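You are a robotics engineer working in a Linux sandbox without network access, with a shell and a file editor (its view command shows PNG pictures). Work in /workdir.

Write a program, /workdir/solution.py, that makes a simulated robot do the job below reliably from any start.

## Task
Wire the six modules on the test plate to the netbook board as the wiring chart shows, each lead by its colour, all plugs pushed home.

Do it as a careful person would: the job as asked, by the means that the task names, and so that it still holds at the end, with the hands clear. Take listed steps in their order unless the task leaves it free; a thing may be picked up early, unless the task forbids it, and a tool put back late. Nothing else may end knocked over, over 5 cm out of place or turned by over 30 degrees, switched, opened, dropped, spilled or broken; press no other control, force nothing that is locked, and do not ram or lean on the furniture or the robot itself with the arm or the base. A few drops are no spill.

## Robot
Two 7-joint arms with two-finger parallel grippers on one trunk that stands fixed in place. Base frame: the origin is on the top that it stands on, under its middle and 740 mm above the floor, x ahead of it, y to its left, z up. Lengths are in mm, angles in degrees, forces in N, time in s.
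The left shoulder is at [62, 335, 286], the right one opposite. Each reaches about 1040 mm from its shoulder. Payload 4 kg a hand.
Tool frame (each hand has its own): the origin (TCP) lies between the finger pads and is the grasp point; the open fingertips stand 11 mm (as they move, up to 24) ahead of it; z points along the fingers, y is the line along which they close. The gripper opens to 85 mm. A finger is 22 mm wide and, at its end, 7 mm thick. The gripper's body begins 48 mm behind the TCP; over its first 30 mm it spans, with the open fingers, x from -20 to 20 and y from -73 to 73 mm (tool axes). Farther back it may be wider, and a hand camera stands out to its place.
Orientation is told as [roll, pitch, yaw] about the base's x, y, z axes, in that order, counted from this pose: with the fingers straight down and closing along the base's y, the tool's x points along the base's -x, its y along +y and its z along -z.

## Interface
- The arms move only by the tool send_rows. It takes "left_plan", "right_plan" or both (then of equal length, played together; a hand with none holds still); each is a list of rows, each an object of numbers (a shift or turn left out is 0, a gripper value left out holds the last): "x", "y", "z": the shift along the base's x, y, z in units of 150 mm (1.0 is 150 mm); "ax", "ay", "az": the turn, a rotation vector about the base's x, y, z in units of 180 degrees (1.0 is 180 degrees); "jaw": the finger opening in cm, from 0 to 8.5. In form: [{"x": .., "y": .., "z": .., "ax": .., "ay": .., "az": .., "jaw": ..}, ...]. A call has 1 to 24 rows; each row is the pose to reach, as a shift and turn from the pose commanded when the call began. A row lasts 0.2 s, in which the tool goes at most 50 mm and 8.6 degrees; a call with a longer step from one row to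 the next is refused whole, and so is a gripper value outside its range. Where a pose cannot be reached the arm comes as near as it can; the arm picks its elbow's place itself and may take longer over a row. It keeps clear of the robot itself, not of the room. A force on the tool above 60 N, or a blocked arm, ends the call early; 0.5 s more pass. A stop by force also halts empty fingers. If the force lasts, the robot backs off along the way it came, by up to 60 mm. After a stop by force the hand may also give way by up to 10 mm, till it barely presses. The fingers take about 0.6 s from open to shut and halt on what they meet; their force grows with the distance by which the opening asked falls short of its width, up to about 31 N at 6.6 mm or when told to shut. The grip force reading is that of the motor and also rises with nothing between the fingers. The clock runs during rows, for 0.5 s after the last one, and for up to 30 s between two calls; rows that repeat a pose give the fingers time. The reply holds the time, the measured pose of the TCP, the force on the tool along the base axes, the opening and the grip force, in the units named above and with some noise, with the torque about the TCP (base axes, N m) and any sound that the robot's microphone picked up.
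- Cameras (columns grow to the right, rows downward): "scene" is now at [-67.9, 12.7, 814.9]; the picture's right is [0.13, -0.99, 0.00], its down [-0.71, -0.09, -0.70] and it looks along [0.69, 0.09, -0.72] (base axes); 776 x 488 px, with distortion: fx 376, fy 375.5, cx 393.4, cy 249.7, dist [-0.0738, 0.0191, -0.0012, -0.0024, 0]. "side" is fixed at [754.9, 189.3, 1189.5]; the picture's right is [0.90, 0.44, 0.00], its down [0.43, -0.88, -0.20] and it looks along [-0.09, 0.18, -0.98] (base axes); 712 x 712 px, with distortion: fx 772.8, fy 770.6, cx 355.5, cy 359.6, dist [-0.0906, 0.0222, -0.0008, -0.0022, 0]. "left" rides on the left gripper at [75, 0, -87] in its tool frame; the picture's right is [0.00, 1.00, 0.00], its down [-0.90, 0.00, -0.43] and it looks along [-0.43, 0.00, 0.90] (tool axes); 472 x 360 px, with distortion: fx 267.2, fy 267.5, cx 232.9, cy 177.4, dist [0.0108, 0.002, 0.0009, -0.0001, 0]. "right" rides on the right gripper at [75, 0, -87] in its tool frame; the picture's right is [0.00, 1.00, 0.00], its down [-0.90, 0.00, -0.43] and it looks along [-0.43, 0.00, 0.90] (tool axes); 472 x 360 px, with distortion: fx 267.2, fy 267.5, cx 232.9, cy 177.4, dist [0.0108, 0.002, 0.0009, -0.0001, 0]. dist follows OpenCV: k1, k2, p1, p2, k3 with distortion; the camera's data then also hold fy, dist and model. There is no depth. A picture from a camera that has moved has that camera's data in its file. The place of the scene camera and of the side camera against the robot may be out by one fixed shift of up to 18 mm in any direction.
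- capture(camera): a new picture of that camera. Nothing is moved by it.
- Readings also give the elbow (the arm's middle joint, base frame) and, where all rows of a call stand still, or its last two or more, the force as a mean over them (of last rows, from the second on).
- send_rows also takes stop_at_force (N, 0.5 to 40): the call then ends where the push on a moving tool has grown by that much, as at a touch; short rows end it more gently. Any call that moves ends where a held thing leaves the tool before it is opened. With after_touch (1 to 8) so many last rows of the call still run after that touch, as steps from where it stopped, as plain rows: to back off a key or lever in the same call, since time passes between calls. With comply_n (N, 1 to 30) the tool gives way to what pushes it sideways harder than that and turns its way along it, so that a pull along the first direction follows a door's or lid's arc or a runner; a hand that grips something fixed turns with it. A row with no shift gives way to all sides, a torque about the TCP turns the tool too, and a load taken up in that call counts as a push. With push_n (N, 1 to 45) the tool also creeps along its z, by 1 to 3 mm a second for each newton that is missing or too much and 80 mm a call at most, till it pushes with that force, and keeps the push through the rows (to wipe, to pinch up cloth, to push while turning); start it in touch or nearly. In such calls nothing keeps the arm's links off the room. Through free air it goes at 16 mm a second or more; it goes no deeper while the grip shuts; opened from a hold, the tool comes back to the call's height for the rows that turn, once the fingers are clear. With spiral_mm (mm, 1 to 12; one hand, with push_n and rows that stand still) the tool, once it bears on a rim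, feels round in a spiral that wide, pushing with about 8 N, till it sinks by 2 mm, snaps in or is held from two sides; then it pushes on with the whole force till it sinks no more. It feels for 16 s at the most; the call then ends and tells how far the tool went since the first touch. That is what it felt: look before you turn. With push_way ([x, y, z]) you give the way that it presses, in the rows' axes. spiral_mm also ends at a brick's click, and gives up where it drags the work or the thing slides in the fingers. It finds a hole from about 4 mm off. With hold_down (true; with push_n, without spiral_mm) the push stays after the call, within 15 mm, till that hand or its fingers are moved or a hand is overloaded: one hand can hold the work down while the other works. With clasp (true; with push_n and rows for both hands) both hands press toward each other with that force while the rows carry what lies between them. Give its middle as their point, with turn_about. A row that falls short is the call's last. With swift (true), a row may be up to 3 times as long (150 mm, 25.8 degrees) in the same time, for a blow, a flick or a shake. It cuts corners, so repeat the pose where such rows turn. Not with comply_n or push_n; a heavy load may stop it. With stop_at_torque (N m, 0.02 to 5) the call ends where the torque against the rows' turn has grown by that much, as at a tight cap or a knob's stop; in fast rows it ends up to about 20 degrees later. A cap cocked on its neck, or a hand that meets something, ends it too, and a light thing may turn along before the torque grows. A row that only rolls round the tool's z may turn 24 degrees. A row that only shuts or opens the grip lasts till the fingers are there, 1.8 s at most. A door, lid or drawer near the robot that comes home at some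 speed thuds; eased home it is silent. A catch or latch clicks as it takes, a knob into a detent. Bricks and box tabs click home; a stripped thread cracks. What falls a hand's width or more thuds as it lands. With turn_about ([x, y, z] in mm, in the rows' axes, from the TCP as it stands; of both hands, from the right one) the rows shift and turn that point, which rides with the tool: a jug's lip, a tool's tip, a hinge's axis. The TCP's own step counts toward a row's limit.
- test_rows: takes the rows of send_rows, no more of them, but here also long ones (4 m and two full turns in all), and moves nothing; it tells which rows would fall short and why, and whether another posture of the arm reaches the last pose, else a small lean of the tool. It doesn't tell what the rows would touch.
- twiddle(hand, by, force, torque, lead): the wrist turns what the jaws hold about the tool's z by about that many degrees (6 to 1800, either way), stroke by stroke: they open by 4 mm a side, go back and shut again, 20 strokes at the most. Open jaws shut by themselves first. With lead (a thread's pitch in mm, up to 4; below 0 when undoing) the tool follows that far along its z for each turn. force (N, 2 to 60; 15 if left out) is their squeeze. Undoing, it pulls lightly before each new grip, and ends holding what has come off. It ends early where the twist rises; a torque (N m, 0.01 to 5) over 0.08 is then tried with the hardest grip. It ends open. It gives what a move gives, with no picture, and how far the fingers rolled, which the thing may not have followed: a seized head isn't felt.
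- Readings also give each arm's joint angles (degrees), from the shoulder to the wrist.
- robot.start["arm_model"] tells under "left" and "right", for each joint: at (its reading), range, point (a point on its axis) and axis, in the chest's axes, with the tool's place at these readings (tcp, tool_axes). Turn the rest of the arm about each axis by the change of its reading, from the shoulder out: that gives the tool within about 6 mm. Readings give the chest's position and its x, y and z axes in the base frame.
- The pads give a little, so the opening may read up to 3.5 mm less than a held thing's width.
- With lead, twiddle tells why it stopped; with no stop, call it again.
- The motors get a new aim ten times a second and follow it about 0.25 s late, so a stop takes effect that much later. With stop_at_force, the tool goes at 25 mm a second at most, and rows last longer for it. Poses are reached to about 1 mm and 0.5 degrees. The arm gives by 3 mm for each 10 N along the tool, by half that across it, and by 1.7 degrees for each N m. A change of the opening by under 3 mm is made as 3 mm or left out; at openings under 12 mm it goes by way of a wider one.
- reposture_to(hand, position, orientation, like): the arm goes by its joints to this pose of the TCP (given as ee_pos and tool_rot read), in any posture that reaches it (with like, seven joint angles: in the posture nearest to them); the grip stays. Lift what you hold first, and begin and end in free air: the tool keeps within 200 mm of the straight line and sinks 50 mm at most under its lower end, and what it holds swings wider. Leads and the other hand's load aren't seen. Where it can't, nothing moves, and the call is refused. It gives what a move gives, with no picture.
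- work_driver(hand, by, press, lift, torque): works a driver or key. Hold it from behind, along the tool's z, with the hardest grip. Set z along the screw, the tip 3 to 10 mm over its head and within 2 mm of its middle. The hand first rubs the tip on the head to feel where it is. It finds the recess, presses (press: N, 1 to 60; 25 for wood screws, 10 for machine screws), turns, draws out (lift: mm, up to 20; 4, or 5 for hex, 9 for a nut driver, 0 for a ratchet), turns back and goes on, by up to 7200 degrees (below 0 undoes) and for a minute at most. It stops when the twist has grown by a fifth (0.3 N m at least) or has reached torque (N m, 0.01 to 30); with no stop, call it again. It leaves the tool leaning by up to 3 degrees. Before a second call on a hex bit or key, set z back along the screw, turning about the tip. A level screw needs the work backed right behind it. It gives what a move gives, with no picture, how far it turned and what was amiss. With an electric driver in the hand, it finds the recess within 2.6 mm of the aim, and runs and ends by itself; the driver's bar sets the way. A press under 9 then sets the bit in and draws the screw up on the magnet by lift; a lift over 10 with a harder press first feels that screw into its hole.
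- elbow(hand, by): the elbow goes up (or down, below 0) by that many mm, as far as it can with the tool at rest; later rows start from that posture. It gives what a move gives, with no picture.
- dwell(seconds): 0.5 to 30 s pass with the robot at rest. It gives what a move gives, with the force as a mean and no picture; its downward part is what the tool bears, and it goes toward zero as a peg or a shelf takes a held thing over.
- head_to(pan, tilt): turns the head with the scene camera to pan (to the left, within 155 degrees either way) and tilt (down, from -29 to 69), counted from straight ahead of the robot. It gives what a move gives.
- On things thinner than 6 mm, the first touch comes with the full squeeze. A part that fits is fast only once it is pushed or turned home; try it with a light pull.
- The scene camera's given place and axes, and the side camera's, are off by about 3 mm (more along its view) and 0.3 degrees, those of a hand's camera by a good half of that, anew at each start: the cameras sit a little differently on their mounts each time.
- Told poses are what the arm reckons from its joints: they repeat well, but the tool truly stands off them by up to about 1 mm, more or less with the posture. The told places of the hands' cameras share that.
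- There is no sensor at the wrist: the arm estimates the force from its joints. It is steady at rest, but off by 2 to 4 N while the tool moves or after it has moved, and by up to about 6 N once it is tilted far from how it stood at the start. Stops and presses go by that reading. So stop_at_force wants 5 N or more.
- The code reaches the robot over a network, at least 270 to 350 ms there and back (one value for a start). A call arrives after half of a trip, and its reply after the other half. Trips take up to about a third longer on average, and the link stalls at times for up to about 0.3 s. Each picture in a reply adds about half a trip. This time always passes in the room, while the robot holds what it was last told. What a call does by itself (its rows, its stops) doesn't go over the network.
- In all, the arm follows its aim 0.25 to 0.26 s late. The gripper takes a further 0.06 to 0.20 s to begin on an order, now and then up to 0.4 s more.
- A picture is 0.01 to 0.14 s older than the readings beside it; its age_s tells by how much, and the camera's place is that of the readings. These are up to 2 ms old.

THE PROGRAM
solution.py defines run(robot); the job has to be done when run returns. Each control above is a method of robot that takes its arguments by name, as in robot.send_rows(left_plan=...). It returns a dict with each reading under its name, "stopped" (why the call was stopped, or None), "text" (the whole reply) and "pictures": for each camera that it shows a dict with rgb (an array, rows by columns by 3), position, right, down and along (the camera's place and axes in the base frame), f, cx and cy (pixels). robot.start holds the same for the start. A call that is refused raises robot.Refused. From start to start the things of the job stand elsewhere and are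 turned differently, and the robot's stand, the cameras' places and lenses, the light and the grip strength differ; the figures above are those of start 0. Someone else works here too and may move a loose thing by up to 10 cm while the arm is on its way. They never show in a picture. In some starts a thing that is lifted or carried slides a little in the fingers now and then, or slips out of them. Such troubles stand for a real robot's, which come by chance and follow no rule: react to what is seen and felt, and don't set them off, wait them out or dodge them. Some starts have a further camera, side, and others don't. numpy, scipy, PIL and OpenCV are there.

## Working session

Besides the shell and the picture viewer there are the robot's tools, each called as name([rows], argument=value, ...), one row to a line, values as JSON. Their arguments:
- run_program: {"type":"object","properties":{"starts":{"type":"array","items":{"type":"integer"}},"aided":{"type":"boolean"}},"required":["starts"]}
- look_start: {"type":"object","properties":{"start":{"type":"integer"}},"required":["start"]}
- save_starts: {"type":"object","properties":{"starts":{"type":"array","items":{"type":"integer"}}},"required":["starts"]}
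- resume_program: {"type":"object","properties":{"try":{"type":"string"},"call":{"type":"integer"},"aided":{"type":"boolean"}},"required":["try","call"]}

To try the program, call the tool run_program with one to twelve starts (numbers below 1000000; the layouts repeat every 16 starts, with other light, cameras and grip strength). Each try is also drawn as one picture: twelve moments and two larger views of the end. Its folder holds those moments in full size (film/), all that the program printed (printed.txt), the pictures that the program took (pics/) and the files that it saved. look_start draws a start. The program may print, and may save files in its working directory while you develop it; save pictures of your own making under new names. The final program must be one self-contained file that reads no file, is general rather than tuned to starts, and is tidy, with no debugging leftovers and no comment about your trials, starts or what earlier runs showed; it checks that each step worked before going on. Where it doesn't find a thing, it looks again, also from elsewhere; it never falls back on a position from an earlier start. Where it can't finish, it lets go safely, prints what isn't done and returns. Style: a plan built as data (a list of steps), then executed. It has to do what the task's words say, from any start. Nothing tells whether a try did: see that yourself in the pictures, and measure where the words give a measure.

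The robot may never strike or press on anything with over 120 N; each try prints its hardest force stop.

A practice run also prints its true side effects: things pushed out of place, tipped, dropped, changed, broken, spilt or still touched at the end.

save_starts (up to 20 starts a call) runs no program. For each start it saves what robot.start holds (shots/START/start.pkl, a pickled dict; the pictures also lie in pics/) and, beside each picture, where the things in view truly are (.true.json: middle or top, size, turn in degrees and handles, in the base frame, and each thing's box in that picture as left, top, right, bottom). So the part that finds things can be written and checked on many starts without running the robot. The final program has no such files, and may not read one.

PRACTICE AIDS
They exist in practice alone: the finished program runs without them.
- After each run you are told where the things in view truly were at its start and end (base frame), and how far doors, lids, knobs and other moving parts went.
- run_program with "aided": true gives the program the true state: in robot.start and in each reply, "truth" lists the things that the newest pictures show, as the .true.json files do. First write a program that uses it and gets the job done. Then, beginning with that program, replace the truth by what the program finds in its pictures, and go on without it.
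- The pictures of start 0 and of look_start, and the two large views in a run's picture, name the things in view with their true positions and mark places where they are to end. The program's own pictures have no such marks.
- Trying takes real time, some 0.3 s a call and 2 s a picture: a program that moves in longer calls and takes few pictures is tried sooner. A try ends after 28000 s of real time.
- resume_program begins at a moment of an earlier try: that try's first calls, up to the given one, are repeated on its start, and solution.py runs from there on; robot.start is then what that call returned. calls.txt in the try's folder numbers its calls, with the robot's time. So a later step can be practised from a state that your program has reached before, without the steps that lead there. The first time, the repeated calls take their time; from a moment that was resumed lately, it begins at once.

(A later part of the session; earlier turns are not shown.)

```bash
cd /workdir; sed -n 1,290p src/e_job.py
```

```text
# ---------------------------------------------------------------- the work

PUSH_TOUCH, PUSH_SLIDE, PUSH_FEEL, PUSH_MOST = 3, 6, 14, 38    # N: at a touch, sliding, trying a hole, and in one
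GIVE = 0.55                                                     # mm that the arm gives for each N
SEARCH_LINES, SEARCH_WIDTH = (0, 2, -2, 4, -4, 6, -6, 8), 4.5   # where the tip feels for the hole, off the socket's middle
PIVOT = 1.4                                                     # degrees that a plug has turned in the fingers, per mm at its tip
CABLE_PLAY = 22                                                 # how far a seated cable may be off its rough course
HANG = 215                                                      # how far a lead hangs down from the hand
HOME = Pose(np.array([-30, 0, 260]), 225, 0)
HEAD_PANS = (20, 50, -15, 80, -50)                              # where the head looks for the plate, try by try
CHART_VIEWS = ((-60, 85, 275), (20, 65, 290), (-100, 40, 300), (60, 30, 300))
INSPECTION_VIEWS = ((15, 270, 15), (0, 270, 5), (0, 90, 5), (-15, 90, 15))     # the y that is looked at, heading and lean


def aloft(place):
    """A place at the height where a plug lies that has fallen on the plate."""
    return np.append(place[:2], BOARD_TOP)


class Job:
    def __init__(self, robot):
        self.robot, self.room = robot, Room()
        self.arm = Arm(robot, self.room)
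        self.attempt, self.plate_known = 0, False
        self.free_ends, self.laid_anew = {}, set()      # where a loose plug of a lead should be; leads that were trailed twice

    def seated_ends(self, colour):
        return [name for name in self.room.wiring[colour] if name in self.room.seated]

    def kind(self, colour):
        return SOCKETS[self.room.wiring[colour][0]].kind

    def planner(self, colour):
        return Planner(self.arm, self.room, colour)

    # -- moving

    def move(self, target, choices, jaw=None, speed=200, rules=(lambda pose: True,), then=()):
        """Goes to a pose by a clear way, under the first rule that leaves one; a choice is a list of poses to pass near.

        Failing that, the hand swerves first, so that the wrist passes its dead point on another side."""
        arm = self.arm
        swerves = [[arm.pose._replace(heading=arm.pose.heading + swing).shifted(UP * 15)] for swing in (35, -35)]
        for swerve, allowed, vias in product([[], *swerves], rules, choices):
            for path in Router(arm, self.room, arm.jaw if jaw is None else jaw, allowed).ways(swerve + vias, target, then):
                return arm.steer(path, speed, jaw)
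        raise Trouble("no clear way")

    def travel(self, target, jaw=None, speed=200):
        """Takes the empty hand to a pose, over the top if it is far."""
        start, target = self.arm.pose, self.arm.unwound(target)
        first, last = (pose.shifted(UP * max(190 - pose.place[2], 0)) for pose in (start, target))
        middle = Pose((first.place + last.place) / 2, (first.heading + last.heading) / 2, -10)
        direct = norm(target.place - start.place) < 140 or min(start.place[2], target.place[2]) > 150
        self.move(target, [[]] * bool(direct) + [[first, last], [first, middle, last]], jaw, speed)

    def recentre(self):
        self.travel(HOME)
        self.arm.unwind()

    def let_go(self):
        """Sets down what the hand holds, and takes the hand up into the open."""
        arm = self.arm
        if arm.jaw == 0:
            router, pose = Router(arm, self.room, 30), arm.pose
            while arm.gap > 1.5 and (router.margins(pose.shifted(-UP * 10), arm.posture(pose))[:4] > [0, 5, 12, 12]).all():
                pose = pose.shifted(-UP * 10)
            arm.go(pose, speed=80)
            arm.go(jaw=arm.gap + 14, rest=4)
        if arm.pose.place[2] < 150:
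            arm.go(arm.pose.shifted(UP * 30 - 40 * arm.pose.axes[:, 2]), speed=70)
        self.travel(HOME)
        arm.unwind(always=True)

    def recover(self):
        """Lets go and gets the hand clear; where a way is blocked, tries again from higher up and in the usual posture."""
        arm, troubles = self.arm, (Trouble, self.robot.Refused)
        for rise in (0, 40, 80, 80) if self.plate_known else ():
            with suppress(*troubles):
                arm.go(arm.pose.shifted(UP * rise * (arm.pose.place[2] < 260)), speed=60)
            with suppress(*troubles):
                if rise and arm.jaw and arm.pose.place[2] > 220:
                    arm.unwind(always=True)
            with suppress(*troubles):
                return self.let_go()

    def handiest(self, options):
        """The first of some lists of poses that is easy for the arm, or else the least hard."""
        def ease(poses):
            router = Router(self.arm, self.room, 85)
            margins = [router.margins(pose, self.arm.posture(pose)) for pose in map(self.arm.unwound, poses)]
            return np.min(margins - np.array([0, 0, 0, 0, CABLE_PLAY, 0]), initial=25)

        return max(options, key=ease)

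    def view_from(self, pose):
        """A picture from a pose; when a step is tried again, from a little elsewhere."""
        if self.attempt:
            pose, = self.handiest([pose.shifted(reach * way(100 * self.attempt) + UP * reach / 3)] for reach in (24, -24, 0))
        self.travel(pose, jaw=85)
        return self.arm.look()

    # -- finding things

    def find_plate(self):
        arm = self.arm
        arm.use_frame(Frame())
        arm.go(arm.pose.shifted(UP * max(320 - arm.pose.place[2], 0)))
        picture = self.robot.start["pictures"]["scene"]
        if self.attempt:
            self.robot.head_to(pan=HEAD_PANS[self.attempt - 1], tilt=45)
            picture = self.robot.capture(camera="scene")["pictures"]["scene"]
        arm.use_frame(Frame(*find_board(View(picture, arm.frame, on_hand=False), (550, 0), (550, 900))))
        arm.go(arm.unwound(Pose(np.array([-30, 20, 320]), 270, -10)))
        arm.use_frame(arm.frame.moved(*find_board(arm.look(), (0, 0), 250)))
        self.plate_known = True

    def read_chart(self):
        self.arm.go(Pose(np.array(CHART_VIEWS[self.attempt]), 270, -58))
        self.room.chart, self.room.wiring = read_chart(self.arm.look())
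        self.recentre()

    def calibrate(self):
        middle = UP * SOCKET_TOP
        views = [self.view_from(Pose.viewing(middle + [x, 0, 0], 235, heading, lean, 12))
                 for x, heading, lean in ((-50, 270, -15), (50, 270, 5), (0, 270, 30), (0, 180, -15), (-30, 90, 0), (0, 180, 15))]
        frame, self.arm.mount = register(views, self.arm.frame)
        self.arm.use_frame(frame)

    def survey_bench(self):
        for side in (1, -1):
            self.survey(side, COLOURS[0])

    def note_leads(self, view, middle, half):
        """Notes where leads lie on the bare bench."""
        grid = level_grid(middle, half, 1, 3)
        rgb, seen = view.sample(grid), view.shows(grid) & self.room.free_in(view)(grid)
        for colour in COLOURS:
            if self.room.seated & set(self.room.wiring[colour]):
                self.room.lying.pop(colour, None)
                continue
            there = ((colour_share(rgb, colour, 0.3) > 0.6) & seen).astype(np.uint8)
            _, labels, stats, _ = cv2.connectedComponentsWithStats(there)
            there &= (stats[:, cv2.CC_STAT_AREA] > 120)[labels]
            depth = cv2.distanceTransform(there, cv2.DIST_L2, 3)
            ridge = (depth > 0) & (depth >= cv2.dilate(depth, np.ones((3, 3))))
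            radius = np.where(depth[ridge] > 4.5, depth[ridge] - 0.7, 1.8)
            balls = np.column_stack([grid[ridge][:, :2], np.minimum(radius, 4), radius])[::2]
            old = self.room.lying.get(colour, np.zeros((0, 4)))
            unseen = ~(view.shows(old[:, :3]) & (abs(old[:, :2] - middle[:2]) < half).all(1))
            self.room.lying[colour] = np.vstack([old[unseen], balls])

    def survey(self, side, colour):
        """Looks over the bench on one side of the plate; gives the plugs of a colour that lie there."""
        middle = np.array([285 * side, 45, 0])
        view = self.view_from(Pose.viewing(middle, 350, 180, -20 if side > 0 else -10, 15))
        self.note_leads(view, middle, (135, 250))
        return spot_plugs([view], colour, self.kind(colour), middle, (135, 250), [5], self.room.free_in(view))

    def look_near(self, place, colour):
        """The plugs of a colour round a place on the bench, or round a place above it, wherever they lie."""
        outward = bearing(place) + 180
        pose, = self.handiest([Pose.viewing(place, 290, outward + swing, lean, 10)]
                              for swing in (0, 40, -40, 80, -80) for lean in (-20, 0, -40))
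        view = self.view_from(pose)
        self.note_leads(view, place, 130)
        if place[2] <= PLATE_TOP:
            return spot_plugs([view], colour, self.kind(colour), place, 130, [place[2]], self.room.free_in(view))
        plugs = spot_plugs([view], colour, self.kind(colour), place, 130, [place[2]], anywhere)
        return [plug for plug in plugs if is_plug(view, colour, self.kind(colour), plug)]

    def search(self, colour):
        """The loose plugs of a colour, look by look: first where its lead was last put or seen, then all over."""
        if colour in self.free_ends:
            yield self.look_near(self.free_ends[colour], colour)
        side = 1 if self.room.lying.get(colour, np.zeros((0, 4)))[:, 0].sum() >= 0 else -1
        yield self.survey(side, colour)
        yield self.survey(-side, colour)
        for place in product((-90, 90), (170, 30, -110)):
            yield self.look_near(aloft(place), colour)

    def close_poses(self, plug, grip):
        return self.handiest(
            [Pose.viewing(plug.middle, distance, grip.pose.heading + swing, lean, -2).shifted(side * way(plug.heading + 90))
             for side in (35, -35)] for distance in (200, 235) for swing in (0, 25, -25) for lean in (grip.pose.lean, -42, -25))

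    def measure(self, plug, colour, grip):
        """A plug's pose from two close views."""
        kind = self.kind(colour)
        views = [self.view_from(pose) for pose in self.close_poses(plug, grip)]
        self.note_leads(views[1], plug.middle, 60)
        found = spot_plugs(views, colour, kind, plug.middle, 50, (4, 8, 13, 19, 26), anywhere)
        if not found:
            raise Trouble("the plug is not where it was seen")
        guess = min(found, key=lambda other: norm(other.middle - plug.middle))
        fits = [fit_plug(views, colour, kind, guess._replace(roll=roll)) for roll in ((0, 90) if kind == "flat" else (0,))]
        plug, misfit = min(fits, key=lambda fit: fit[1])
        print("   fit", colour, plug.middle.round(1), np.round(plug[1:], 1), round(misfit, 3))
        if misfit > MISFIT_MOST:
            raise Trouble("what was seen is not shaped like a plug")
        rest = ground(plug.middle) + (SHAPES[kind].wide if abs(plug.roll) > 45 else SHAPES[kind].thick) / 2
        raised = np.clip((plug.middle[2] - rest - 3) / 3, 0, 1)     # a plug that is not clearly raised lies flat
        return plug._replace(middle=plug.middle - UP * (1 - raised) * (plug.middle[2] - rest), pitch=raised * plug.pitch)

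    # -- picking a plug up

    def grasp(self, grip):
        self.travel(grip.pose.shifted(UP * 30), jaw=grip.jaw, speed=120)
        self.arm.go(grip.pose.shifted(UP * 4), speed=70)
        self.arm.settle(grip.pose, grip.middle)
        self.close_on(grip)

    def close_on(self, grip):
        self.arm.go(jaw=0, rest=4)
        self.check_hold(grip)

    def holds(self, grip):
        return self.arm.jaw == 0 and abs(self.arm.gap - grip.width) <= 2

    def check_hold(self, grip):
        if not self.holds(grip):
            raise Trouble("the plug is not in the fingers")

    # -- putting a plug in

    def push(self, grip, idle, rim=np.inf):
        """Pushes the held plug down, yielding to side forces, till it snaps in or stalls.

        Gives how deep the tip got, and whether it is in the hole."""
        arm, touched, log = self.arm, np.inf, []
        while True:
            depth, force = SOCKET_TOP - arm.placed(grip.tip)[2], arm.force - idle
            log.append(f"{depth:.1f}/{force[2]:.0f}")
            if force[2] > PUSH_TOUCH:
                touched = min(touched, depth)
            entered = arm.snapped or depth > min(touched + 1, rim + 2.5)
            if arm.snapped or depth > 24 or force[2] > (PUSH_MOST if entered else PUSH_FEEL):
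                print("   push", *log[3 * (len(log) > 6):], force.round(), arm.placed(grip.tip)[:2].round(1), entered, arm.snapped)
                return depth, entered
            aside = GIVE * force * [1, 1, 0] * (touched < np.inf)
            arm.go(arm.pose.shifted(aside - UP * 2.5), speed=30, slack=40)

    def is_caught(self, grip):
        """Eases the push, and tells whether the tip is held from both sides."""
        arm, places = self.arm, []
        arm.go(arm.actual, speed=40, slack=40)
        middle = arm.pose
        for side in () if arm.snapped else (4, -4, 0):
            arm.go(middle.shifted(side * way(middle.heading + 90)), speed=15, rest=2, slack=40)
            places.append(arm.placed(grip.tip))
        places and print("   caught?", norm(places[0] - places[1]).round(1))
        return arm.snapped or norm(places[0] - places[1]) < 4

    def find_hole(self, grip, colour, entry):
        """Pushes the held plug into the socket under it; where the tip meets the rim, slides it to and fro.

        A tip that is off its place has mostly turned in the fingers, so the hand leans to make up for that.
        Gives whether the tip is in the hole."""
        def is_clear(lean):
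            return any(other == entry for _, other in plan.entries(entry.socket, grip._replace(slant=lean)))

        arm, plan, idle = self.arm, self.planner(colour), self.arm.force
        rim, entered = self.push(grip, idle)
        for index, along in enumerate(SEARCH_LINES):
            if entered:
                break
            lean = next(filter(is_clear, grip.slant + PIVOT * along * np.array([1, 0.5])), grip.slant)
            height = arm.pose.at(grip.tip)[2] + GIVE * ((arm.force - idle)[2] - PUSH_SLIDE)
            tip = mouth(entry.socket) * [1, 1, 0] + along * way(entry.heading) + UP * height
            line = arm.unwound(Pose.putting(grip.tip, tip, entry.heading, lean))
            side = SEARCH_WIDTH * way(entry.heading + 90) * (-1) ** index
            arm.go(line, speed=30, slack=40)
            arm.go(line.shifted(side), line.shifted(-side), line, speed=6, slack=40)
            depth, entered = self.push(grip, idle, rim)
            rim = min(rim, depth)
        return entered and self.is_caught(grip)

    def insert(self, grip, colour, entry):
        """Pushes the held plug home; if it sticks half way, takes it afresh and pushes again; if that fails, lifts it off."""
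        def upright(height):
            return arm.unwound(Pose.putting(grip.tip, mouth(entry.socket) + UP * height, entry.heading, grip.slant))

        arm = self.arm
        arm.settle(upright(11), grip.tip)
        self.check_hold(grip)
        arm.snapped = False
        self.note("hover", colour, grip)
        with suppress(Trouble):
```

```bash
cd /workdir; sed -n 291,501p src/e_job.py; cat dev.py e4.py
```

```text
            regrips = 2 if self.find_hole(grip, colour, entry) else 0
            while regrips and not arm.snapped:
                regrips -= 1
                arm.go(jaw=grip.width + 10, rest=3)
                arm.settle(upright(-4), grip.tip)
                self.close_on(grip)
                self.push(grip, arm.force, -np.inf)
                arm.go(arm.actual, speed=40, slack=40)
        if not arm.snapped:
            arm.go(arm.pose.shifted(UP * 35), upright(40), speed=40, slack=40)
            raise Trouble("the plug does not go home")
        self.room.seated.add(entry.socket)
        arm.go(jaw=grip.width + 10, rest=3)
        arm.go(arm.pose.shifted(-70 * arm.pose.axes[:, 2]), speed=70)

    def unplug(self, colour, cable_heading):
        """Pulls out the end of a lead that is in, best from the side opposite its cable; gives the grip on it."""
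        arm, plan, (socket,) = self.arm, self.planner(colour), self.seated_ends(colour)
        grips = [plain_grip(plan.kind, slant, play=10) for slant in SLANTS]
        grip, entry = chosen((cost + (grip.slant - SLANTS[0]) / 10 + (wrap(entry.heading - cable_heading) / 40) ** 2, (grip, entry))
                             for grip in grips for cost, entry in plan.entries(socket, grip))
        pose = plan.upright(grip, mouth(socket) + UP * (SEATED - SOCKET_TOP - BODY / 2 - SHAPES[plan.kind].tip), entry.heading)
        self.room.trail = np.zeros((0, 3))
        self.travel(pose.shifted(UP * 60), jaw=grip.jaw, speed=120)
        arm.settle(pose, grip.middle)
        arm.go(jaw=0, rest=4)
        arm.go(pose.shifted(UP * 45), speed=20, slack=40)
        if arm.popped or self.holds(grip):
            self.room.seated.remove(socket)
        arm.popped = False
        self.check_hold(grip)
        return grip

    # -- the two ends of a lead

    def carry(self, toward, path):
        """Draws a lead up by the held plug, toward where it lies, and takes it, hanging, to the start of a path."""
        def away(pose):
            return min(norm((pose.place - end)[:2]) for end in (start, target.place))

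        def off_bench(pose):
            return pose.place[2] > min(away(pose) * 1.4, height - 45) - 30

        def over_cables(pose):
            in_reach = tall[tall[:, 2] + 15 > pose.place[2] - HANG]
            return off_bench(pose) and (away(pose) < 30 or level_gap(in_reach, pose.place + 30 * way(pose.heading)) > 45)

        start, target, tall, height = self.arm.pose.place, path[0], self.room.tall(), 340 if self.room.seated else 290
        lifted = Pose(np.append((start + toward)[:2], height), self.arm.pose.heading, -20)
        over = target._replace(place=np.append(target.place[:2] * 0.9, height - 15))
        middle = Pose((lifted.place + over.place) / 2, (lifted.heading + over.heading) / 2, 0)
        self.move(target, [[lifted, over], [lifted, middle, over]], speed=150, rules=(over_cables, off_bench), then=path[1:])
        self.arm.go(speed=80, rest=5)

    def set_down(self, grip, pose):
        """Lowers the held plug on to the bench, which its tip may touch early, and lets it go."""
        arm = self.arm
        arm.go(pose, speed=60, slack=40)
        arm.go(jaw=grip.width + 10, rest=3, slack=40)
        arm.go(pose.shifted(UP * 50), speed=80)

    def lay_aside(self, colour, grip, toward):
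        """Lays the held lead out on the bare bench."""
        path = self.planner(colour).aside(grip)
        print("   aside", path[-1])
        self.carry(toward, path)
        self.arm.steer(path[1:-1], speed=80)
        self.free_ends[colour] = path[-1].at(grip.middle)
        self.room.lying[colour] = balls_at([pose.place * [1, 1, 0] for pose in path], 2)
        self.set_down(grip, path[-1])

    def seat_first(self, colour, grip, toward):
        """Takes the held plug to a socket of its lead, so that the other end trails on the bench, and pushes it home.

        Where that does not work, the lead is laid aside."""
        arm, plan = self.arm, self.planner(colour)
        try:
            lay = chosen([plan.lay(grip)])
            print("   ", lay)
            path = plan.lay_path(grip, lay)
            self.carry(toward, path)
            arm.steer(path[1:], speed=80)
            self.free_ends[colour] = landing(lay).middle
            self.insert(grip, colour, lay.entry)
            self.room.trail = trailing(lay.entry.socket, self.free_ends[colour])
        except Trouble:
            if self.holds(grip):
                self.lay_aside(colour, grip, toward * (arm.pose.place[2] < 150))
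            raise

    def first_end(self, colour):
        self.recentre()
        for plugs in self.search(colour):
            plan = self.planner(colour)
            cost, choice = best((cost, (plug, grip)) for plug in plugs for cost, grip in [plan.first(plug)])
            if cost < np.inf:
                break
        else:
            raise Trouble("no plug of the lead is seen where it can be gripped")
        with self.room.trying(choice[0].middle):
            plug = self.measure(choice[0], colour, choice[1])
            grip = chosen([self.planner(colour).first(plug)])
            print("   grip skew", round(wrap(grip.pose.heading - plug.heading - 180)), "slant", grip.slant)
            self.grasp(grip)
            self.note("picked", colour, grip)
            self.arm.go(self.arm.pose.shifted(UP * 50 - way(plug.heading) * 15), speed=100)
            self.seat_first(colour, grip, -110 * way(plug.heading))

    def trailing_end(self, colour, first, socket):
        """The plug that trails from a first socket, with a grip for it; None if it is not to be had."""
        place = self.free_ends.setdefault(colour, aloft(mouth(socket)))
        for place in (place, aloft((place + mouth(first)) / 2), aloft((mouth(socket) + mouth(first)) / 2)):
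            plugs = [plug for plug in self.look_near(place, colour) if 45 < norm((plug.middle - mouth(first))[:2]) < CABLE + 45]
            plan = self.planner(colour)
            cost, choice = best((cost, (plug, way_in[0])) for plug in plugs
                                for cost, way_in in [plan.second(plug, first, socket)] if cost < np.inf)
            if choice:
                return choice
        return None

    def lay_anew(self, colour, first):
        """Takes the first end out and trails the lead again; if the cable may be round a finger, lays it aside instead."""
        place = self.free_ends.pop(colour)
        self.room.failures.append(place)
        cable_heading = bearing(place - mouth(first))
        grip = self.unplug(colour, cable_heading)
        self.laid_anew ^= {colour}
        if colour in self.laid_anew and abs(wrap(self.arm.pose.heading - cable_heading)) < 70:
            self.seat_first(colour, grip, np.zeros(3))
        else:
            self.lay_aside(colour, grip, np.zeros(3))

    def second_end(self, colour):
        first, socket = sorted(self.room.wiring[colour], key=lambda name: name not in self.room.seated)
        choice = self.trailing_end(colour, first, socket)
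        if choice is None:
            print("   lay anew")
            self.lay_anew(colour, first)
            raise Trouble("the free end had to be laid out anew")
        self.room.trail = trailing(first, choice[0].middle)
        with self.room.trying(choice[0].middle):
            plug = self.measure(choice[0], colour, choice[1])
            grip, entry = chosen([self.planner(colour).second(plug, first, socket)])
            print("   laid r", norm((plug.middle - mouth(first))[:2]).round(), "skew", round(wrap(grip.pose.heading - plug.heading - 180)), "slant", grip.slant, entry)
            self.grasp(grip)
        self.note("picked", colour, grip)
        self.room.trail = np.zeros((0, 3))
        self.free_ends[colour] = plug.middle
        self.bring_over(grip, first, entry)
        try:
            self.insert(grip, colour, entry)
        except Trouble:
            if self.holds(grip):
                self.bring_over(grip, first, entry, back=True)
            raise
        del self.free_ends[colour]

    def bring_over(self, grip, first, entry, back=False):
        """Takes the held plug from the bench to its socket, or puts it back, and keeps the cable from the first socket slack."""
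        def tip_at(share):
            return foot + share * across + UP * (20 + np.sqrt(max(120 ** 2 - norm(share * across) ** 2, 35 ** 2)))

        def upright(tip):
            return arm.unwound(Pose.putting(grip.tip, tip, entry.heading, grip.slant))

        arm = self.arm
        foot, across = mouth(first) * [1, 1, 0], mouth(entry.socket) - mouth(first)
        out, over = way(bearing(grip.pose.place - foot)), upright(tip_at(1))
        stops = [grip.pose.shifted(UP * 3), grip.pose.shifted(UP * 50 - out * 25),
                 Pose.putting(grip.middle, foot + 80 * out + UP * 140, grip.pose.heading, -20),
                 Pose.putting(grip.middle, foot + 0.25 * across + UP * 150, over.heading, -5),
                 upright(tip_at(0.6)), over, upright(mouth(entry.socket) + UP * 18)]
        _, lifted, *vias, above, end = stops[::-1] if back else stops
        most = max(175, *(cable_needed(first, grip, pose) + 4 for pose in (lifted, above)))
        arm.go(lifted, speed=80)
        self.move(above, [vias], speed=130, rules=[lambda pose: cable_needed(first, grip, pose) < most], then=[end])
        if back:
            self.set_down(grip, end)
        else:
            arm.go(end, speed=80)

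    def effort(self, colour, after=()):
        """What it will cost to wire a lead once some others are wired; at most as much as a detour."""
        if self.seated_ends(colour):
            return 0
        room = copy(self.room)
        room.seated = room.seated.union(*(room.wiring[other] for other in after))
        room.lying = {other: balls for other, balls in room.lying.items() if other not in after}
        return min(Planner(self.arm, room, colour).lay(plain_grip(self.kind(colour), SLANTS[0]))[0], DETOUR)

    def has_room(self, colour):
        return self.effort(colour) < DETOUR

    def wire(self, colour):
        if not self.seated_ends(colour):
            self.first_end(colour)
        if len(self.seated_ends(colour)) == 1:
            self.second_end(colour)

    # -- checking

    def inspect(self):
        """Looks the plate over from four sides; a socket that mostly shows bare has lost its plug."""
        self.arm.popped = False
        views = [self.view_from(Pose.viewing(UP * SOCKET_TOP + [0, y, 0], 270, heading, lean, 12))
                 for y, heading, lean in INSPECTION_VIEWS]
        for name in sorted(self.room.seated):
            votes = [is_bare(view, name) for view in views]
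            print("   votes", name, votes) if votes.count(False) < 2 or True in votes else None
            if votes.count(True) >= max(votes.count(False), 1):
                self.room.seated.remove(name)


# ---------------- dev hooks
import pickle
VERB=[1];np.set_printoptions(suppress=True)
_go=Arm.go
def go(self,*a,**k):
    try: _go(self,*a,**k)
    finally:
        r=self.reply;p=self.actual;el=self.frame.inside(r['left_elbow'],np.eye(3))[0]
        ex=[l for l in r['text'].split('\n') if not l.startswith(('left_','right_','clock','chest','head ','left joints','right joints'))]
        odd=[l for l in ex if l.strip() and 'snap' not in l]
        (VERB[0] or odd) and print(f"t={r['clock']} {p.place.round(1)} h{p.heading:.0f} l{p.lean:.0f} e{(p.place-self.pose.place).round(1)} f{self.force.round(0)} g{self.gap} q567{np.round(r['left_joint angles'][4:]).astype(int)} sw{self.chain.swing(self.angles):.0f}",r['stopped'] or '',*ex)
Arm.go=go
def note(self,tag,col,grip,cam='left'):
    print('   at',tag,self.arm.reply['clock'],'gap',self.arm.gap)
    if 'truth' not in self.robot.start: return
    try: d=self.robot.capture(camera=cam)
    except self.robot.Refused: return
    place,axes=self.arm.frame.inside(*self.arm.told())
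    for t in d.get('truth',[]):
        if t['name']==col+' plug':
            c=(self.arm.frame.inside(t['centre'],np.eye(3))[0]-place)@axes
            e=(c-grip.middle)@turn('y',grip.slant)-UP*SHAPES[self.kind(col)].tip/2
            if norm(e)<30: print('   NOTE',tag,e.round(1),'tilt',t['tilt'],'yaw',round(t['yaw']-45))
Job.note=note
def setup(robot):
    J=Job(robot);J.find_plate();J.read_chart();print(J.room.chart,J.room.wiring);J.calibrate()
    print('FRAME',J.arm.frame.origin.round(2),Rotation.from_matrix(J.arm.frame.axes).as_euler('xyz',degrees=True).round(2),J.arm.mount.round(2))
    return J
_tidy=Arm.tidy
def tidy(self,**k):
    a=self.reply;_tidy(self,**k);b=self.reply
    if a is not b and VERB[0]: print('TIDY',a['clock'],b['clock'],np.round(a['left_joint angles']),np.round(b['left_joint angles']),np.round(self.told()[0]-self.aim[0],1))
Arm.tidy=tidy
def quick(robot):
    J=Job(robot);arm=J.arm;arm.use_frame(Frame((624.49,394.13,-.2),turn('z',45.06)));arm.mount=np.array([-0.63,0.21,0.72,-0.26,0.02,0])
    J.room.chart=np.array([-13,207,1.25]);J.room.wiring={'red': ('CHARGER', 'B'), 'orange': ('DRIVE', 'F'), 'yellow': ('FAN', 'A'), 'green': ('SPEAKER', 'E'), 'blue': ('TOUCHPAD', 'C'), 'white': ('CAMERA','D')}
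    arm.go(arm.pose.shifted(UP * max(320 - arm.pose.place[2], 0)));arm.go(arm.unwound(Pose(np.array([-30, 20, 320]), 270, -10)));J.recentre()
    return J
def truth(J,col,S,tag,cam='side'):
    d=J.robot.capture(camera=cam);o=[]
    for t in d.get('truth',[]):
        if t['name']==col+' plug':
            c=J.arm.frame.inside(t['centre'],np.eye(3))[0]
            o.append((c[2],f"{c.round()} r{norm((c-S)[:2]):.0f} b{bearing(c-S)%360:.0f} yaw{t['yaw']-45:.0f} tilt{t['tilt']}"))
    print(tag,d.get('taken'),min(o)[1] if o else None)
def resumed(robot,frame=((624.42,394.02,-.31),45.02),mount=(-0.22,0.02,0.99,-0.27,-0.07,0.02),chart=(-13,207,1.25)):
    if 'arm_model' not in robot.start: robot.start['arm_model']=MODEL;robot.start['chest position']=CHEST
    J=Job(robot);arm=J.arm;arm.use_frame(Frame(frame[0],turn('z',frame[1])));arm.mount=np.array(mount);arm.jaw=min(85,arm.gap) if robot.start['left_grasp_force']<10 else 0
    J.room.chart=np.array(chart);J.room.wiring={'red': ('CHARGER', 'B'), 'orange': ('DRIVE', 'F'), 'yellow': ('FAN', 'A'), 'green': ('SPEAKER', 'E'), 'blue': ('TOUCHPAD', 'C'), 'white': ('CAMERA','D')}
    return J
MODEL={'left': {'at': [-31.05, 22.71, 11.12, 82.15, -4.42, 75.54, -137.55], 'range': [[-175.0, 175.0], [-126.0, 126.0], [-175.0, 175.0], [2.0, 145.0], [-175.0, 175.0], [-117.0, 117.0], [-175.0, 175.0]], 'point': [[60.0, 330.0, -128.3], [57.2, 334.6, 0.0], [123.5, 382.0, 194.1], [197.3, 419.1, 387.7], [350.5, 550.5, 335.3], [426.3, 619.6, 308.8], [426.5, 619.5, 141.4]], 'axis': [[0.0, 0.0, -1.0], [-0.5158, 0.8567, 0.0], [0.3308, 0.1992, 0.9225], [-0.6586, 0.7488, 0.0745], [0.7147, 0.6534, -0.2493], [-0.6748, 0.738, -0.0002], [0.0004, 0.0001, -1.0]], 'slides': [False, False, False, False, False, False, False], 'tcp': [426.6, 619.5, -0.7], 'tool_axes':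 [[-1.0, 0.0003, -0.0004], [0.0003, 1.0, 0.0001], [0.0004, 0.0001, -1.0]]}, 'right': {'at': [-29.7, 26.95, -42.91, 91.34, 19.24, 69.3, 162.94], 'range': [[-175.0, 175.0], [-126.0, 126.0], [-175.0, 175.0], [2.0, 145.0], [-175.0, 175.0], [-117.0, 117.0], [-175.0, 175.0]], 'point': [[60.0, -330.0, -128.3], [57.3, -334.7, 0.0], [137.0, -387.4, 187.6], [218.8, -428.7, 377.1], [404.3, -365.8, 305.5], [499.0, -336.7, 268.2], [499.1, -336.5, 100.7]], 'axis': [[0.0, 0.0, 1.0], [0.4954, 0.8686, 0.0], [-0.3936, 0.2245, -0.8914], [-0.1643, 0.9369, 0.3085], [-0.895, -0.2731, 0.3527], [-0.2918, 0.9565, 0.0003], [-0.0006, -0.0005, 1.0]], 'slides': [False, False, False, False, False, False, False], 'tcp': [499.1, -336.4, -41.3], 'tool_axes': [[-1.0, 0.0016, -0.0006], [0.0016, 1.0, 0.0005], [0.0006, 0.0005, -1.0]]}}
CHEST=[-0.4, 0.4, 285.9]
import sys,traceback
real_run=run
_execute=carry_out
def carry_out(job,step):
    print('==',step.words,job.arm.reply['clock']);ok=_execute(job,step);JOB[0]=job
    if step.action is Job.calibrate: J=job;print(J.room.chart);print('FRAME',J.arm.frame.origin.round(2),Rotation.from_matrix(J.arm.frame.axes).as_euler('xyz',degrees=True).round(2),J.arm.mount.round(2))
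    return ok
JOB=[None];TROUBLES=[]
_recover=Job.recover
def recover(self):
    e=sys.exc_info()[1]
    if e: TROUBLES.append(f"{self.arm.reply['clock']:.0f}:{str(e)[:40]}");print('TROUBLE',self.arm.reply['clock'],' < '.join(x.name for x in traceback.extract_tb(e.__traceback__)[::-1][:6]),self.arm.pose.place.round(),round(self.arm.pose.heading),round(self.arm.pose.lean),'gap',self.arm.gap)
    if e:
        a=self.arm;pickle.dump(dict(reply={k:v for k,v in a.reply.items() if k!='pictures'},aim=a.aim,pose=tuple(a.pose),frame=(a.frame.origin,a.frame.axes),jaw=a.jaw,mount=a.mount,room=self.room.__dict__,move=MOVE[:],model=self.robot.start['arm_model'],chest=self.robot.start['chest position']),open(f"trouble_{a.reply['clock']:.0f}.pkl",'wb'))
    _recover(self)
Job.recover=recover
MOVE=[];_move=Job.move
def move(self,target,choices,*a,**k):
    MOVE[:]=[tuple(target),[[tuple(p) for p in c] for c in choices]];_move(self,target,choices,*a,**k)
Job.move=move
def run(robot):
    out=sys.stdout;sys.stdout=open('log.txt','w',buffering=1)
    try: main(robot);res='END '+(str(len(JOB[0].room.seated)) if JOB[0] else '')+' '+' | '.join(TROUBLES)
    except Exception as e:
        traceback.print_exc(file=sys.stdout);res=repr(e)+' '+' < '.join(x.name for x in traceback.extract_tb(e.__traceback__)[::-1][:5])
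    sys.stdout=out;print(res[:300])
def main(robot):
    VERB[0]=0;real_run(robot)
```

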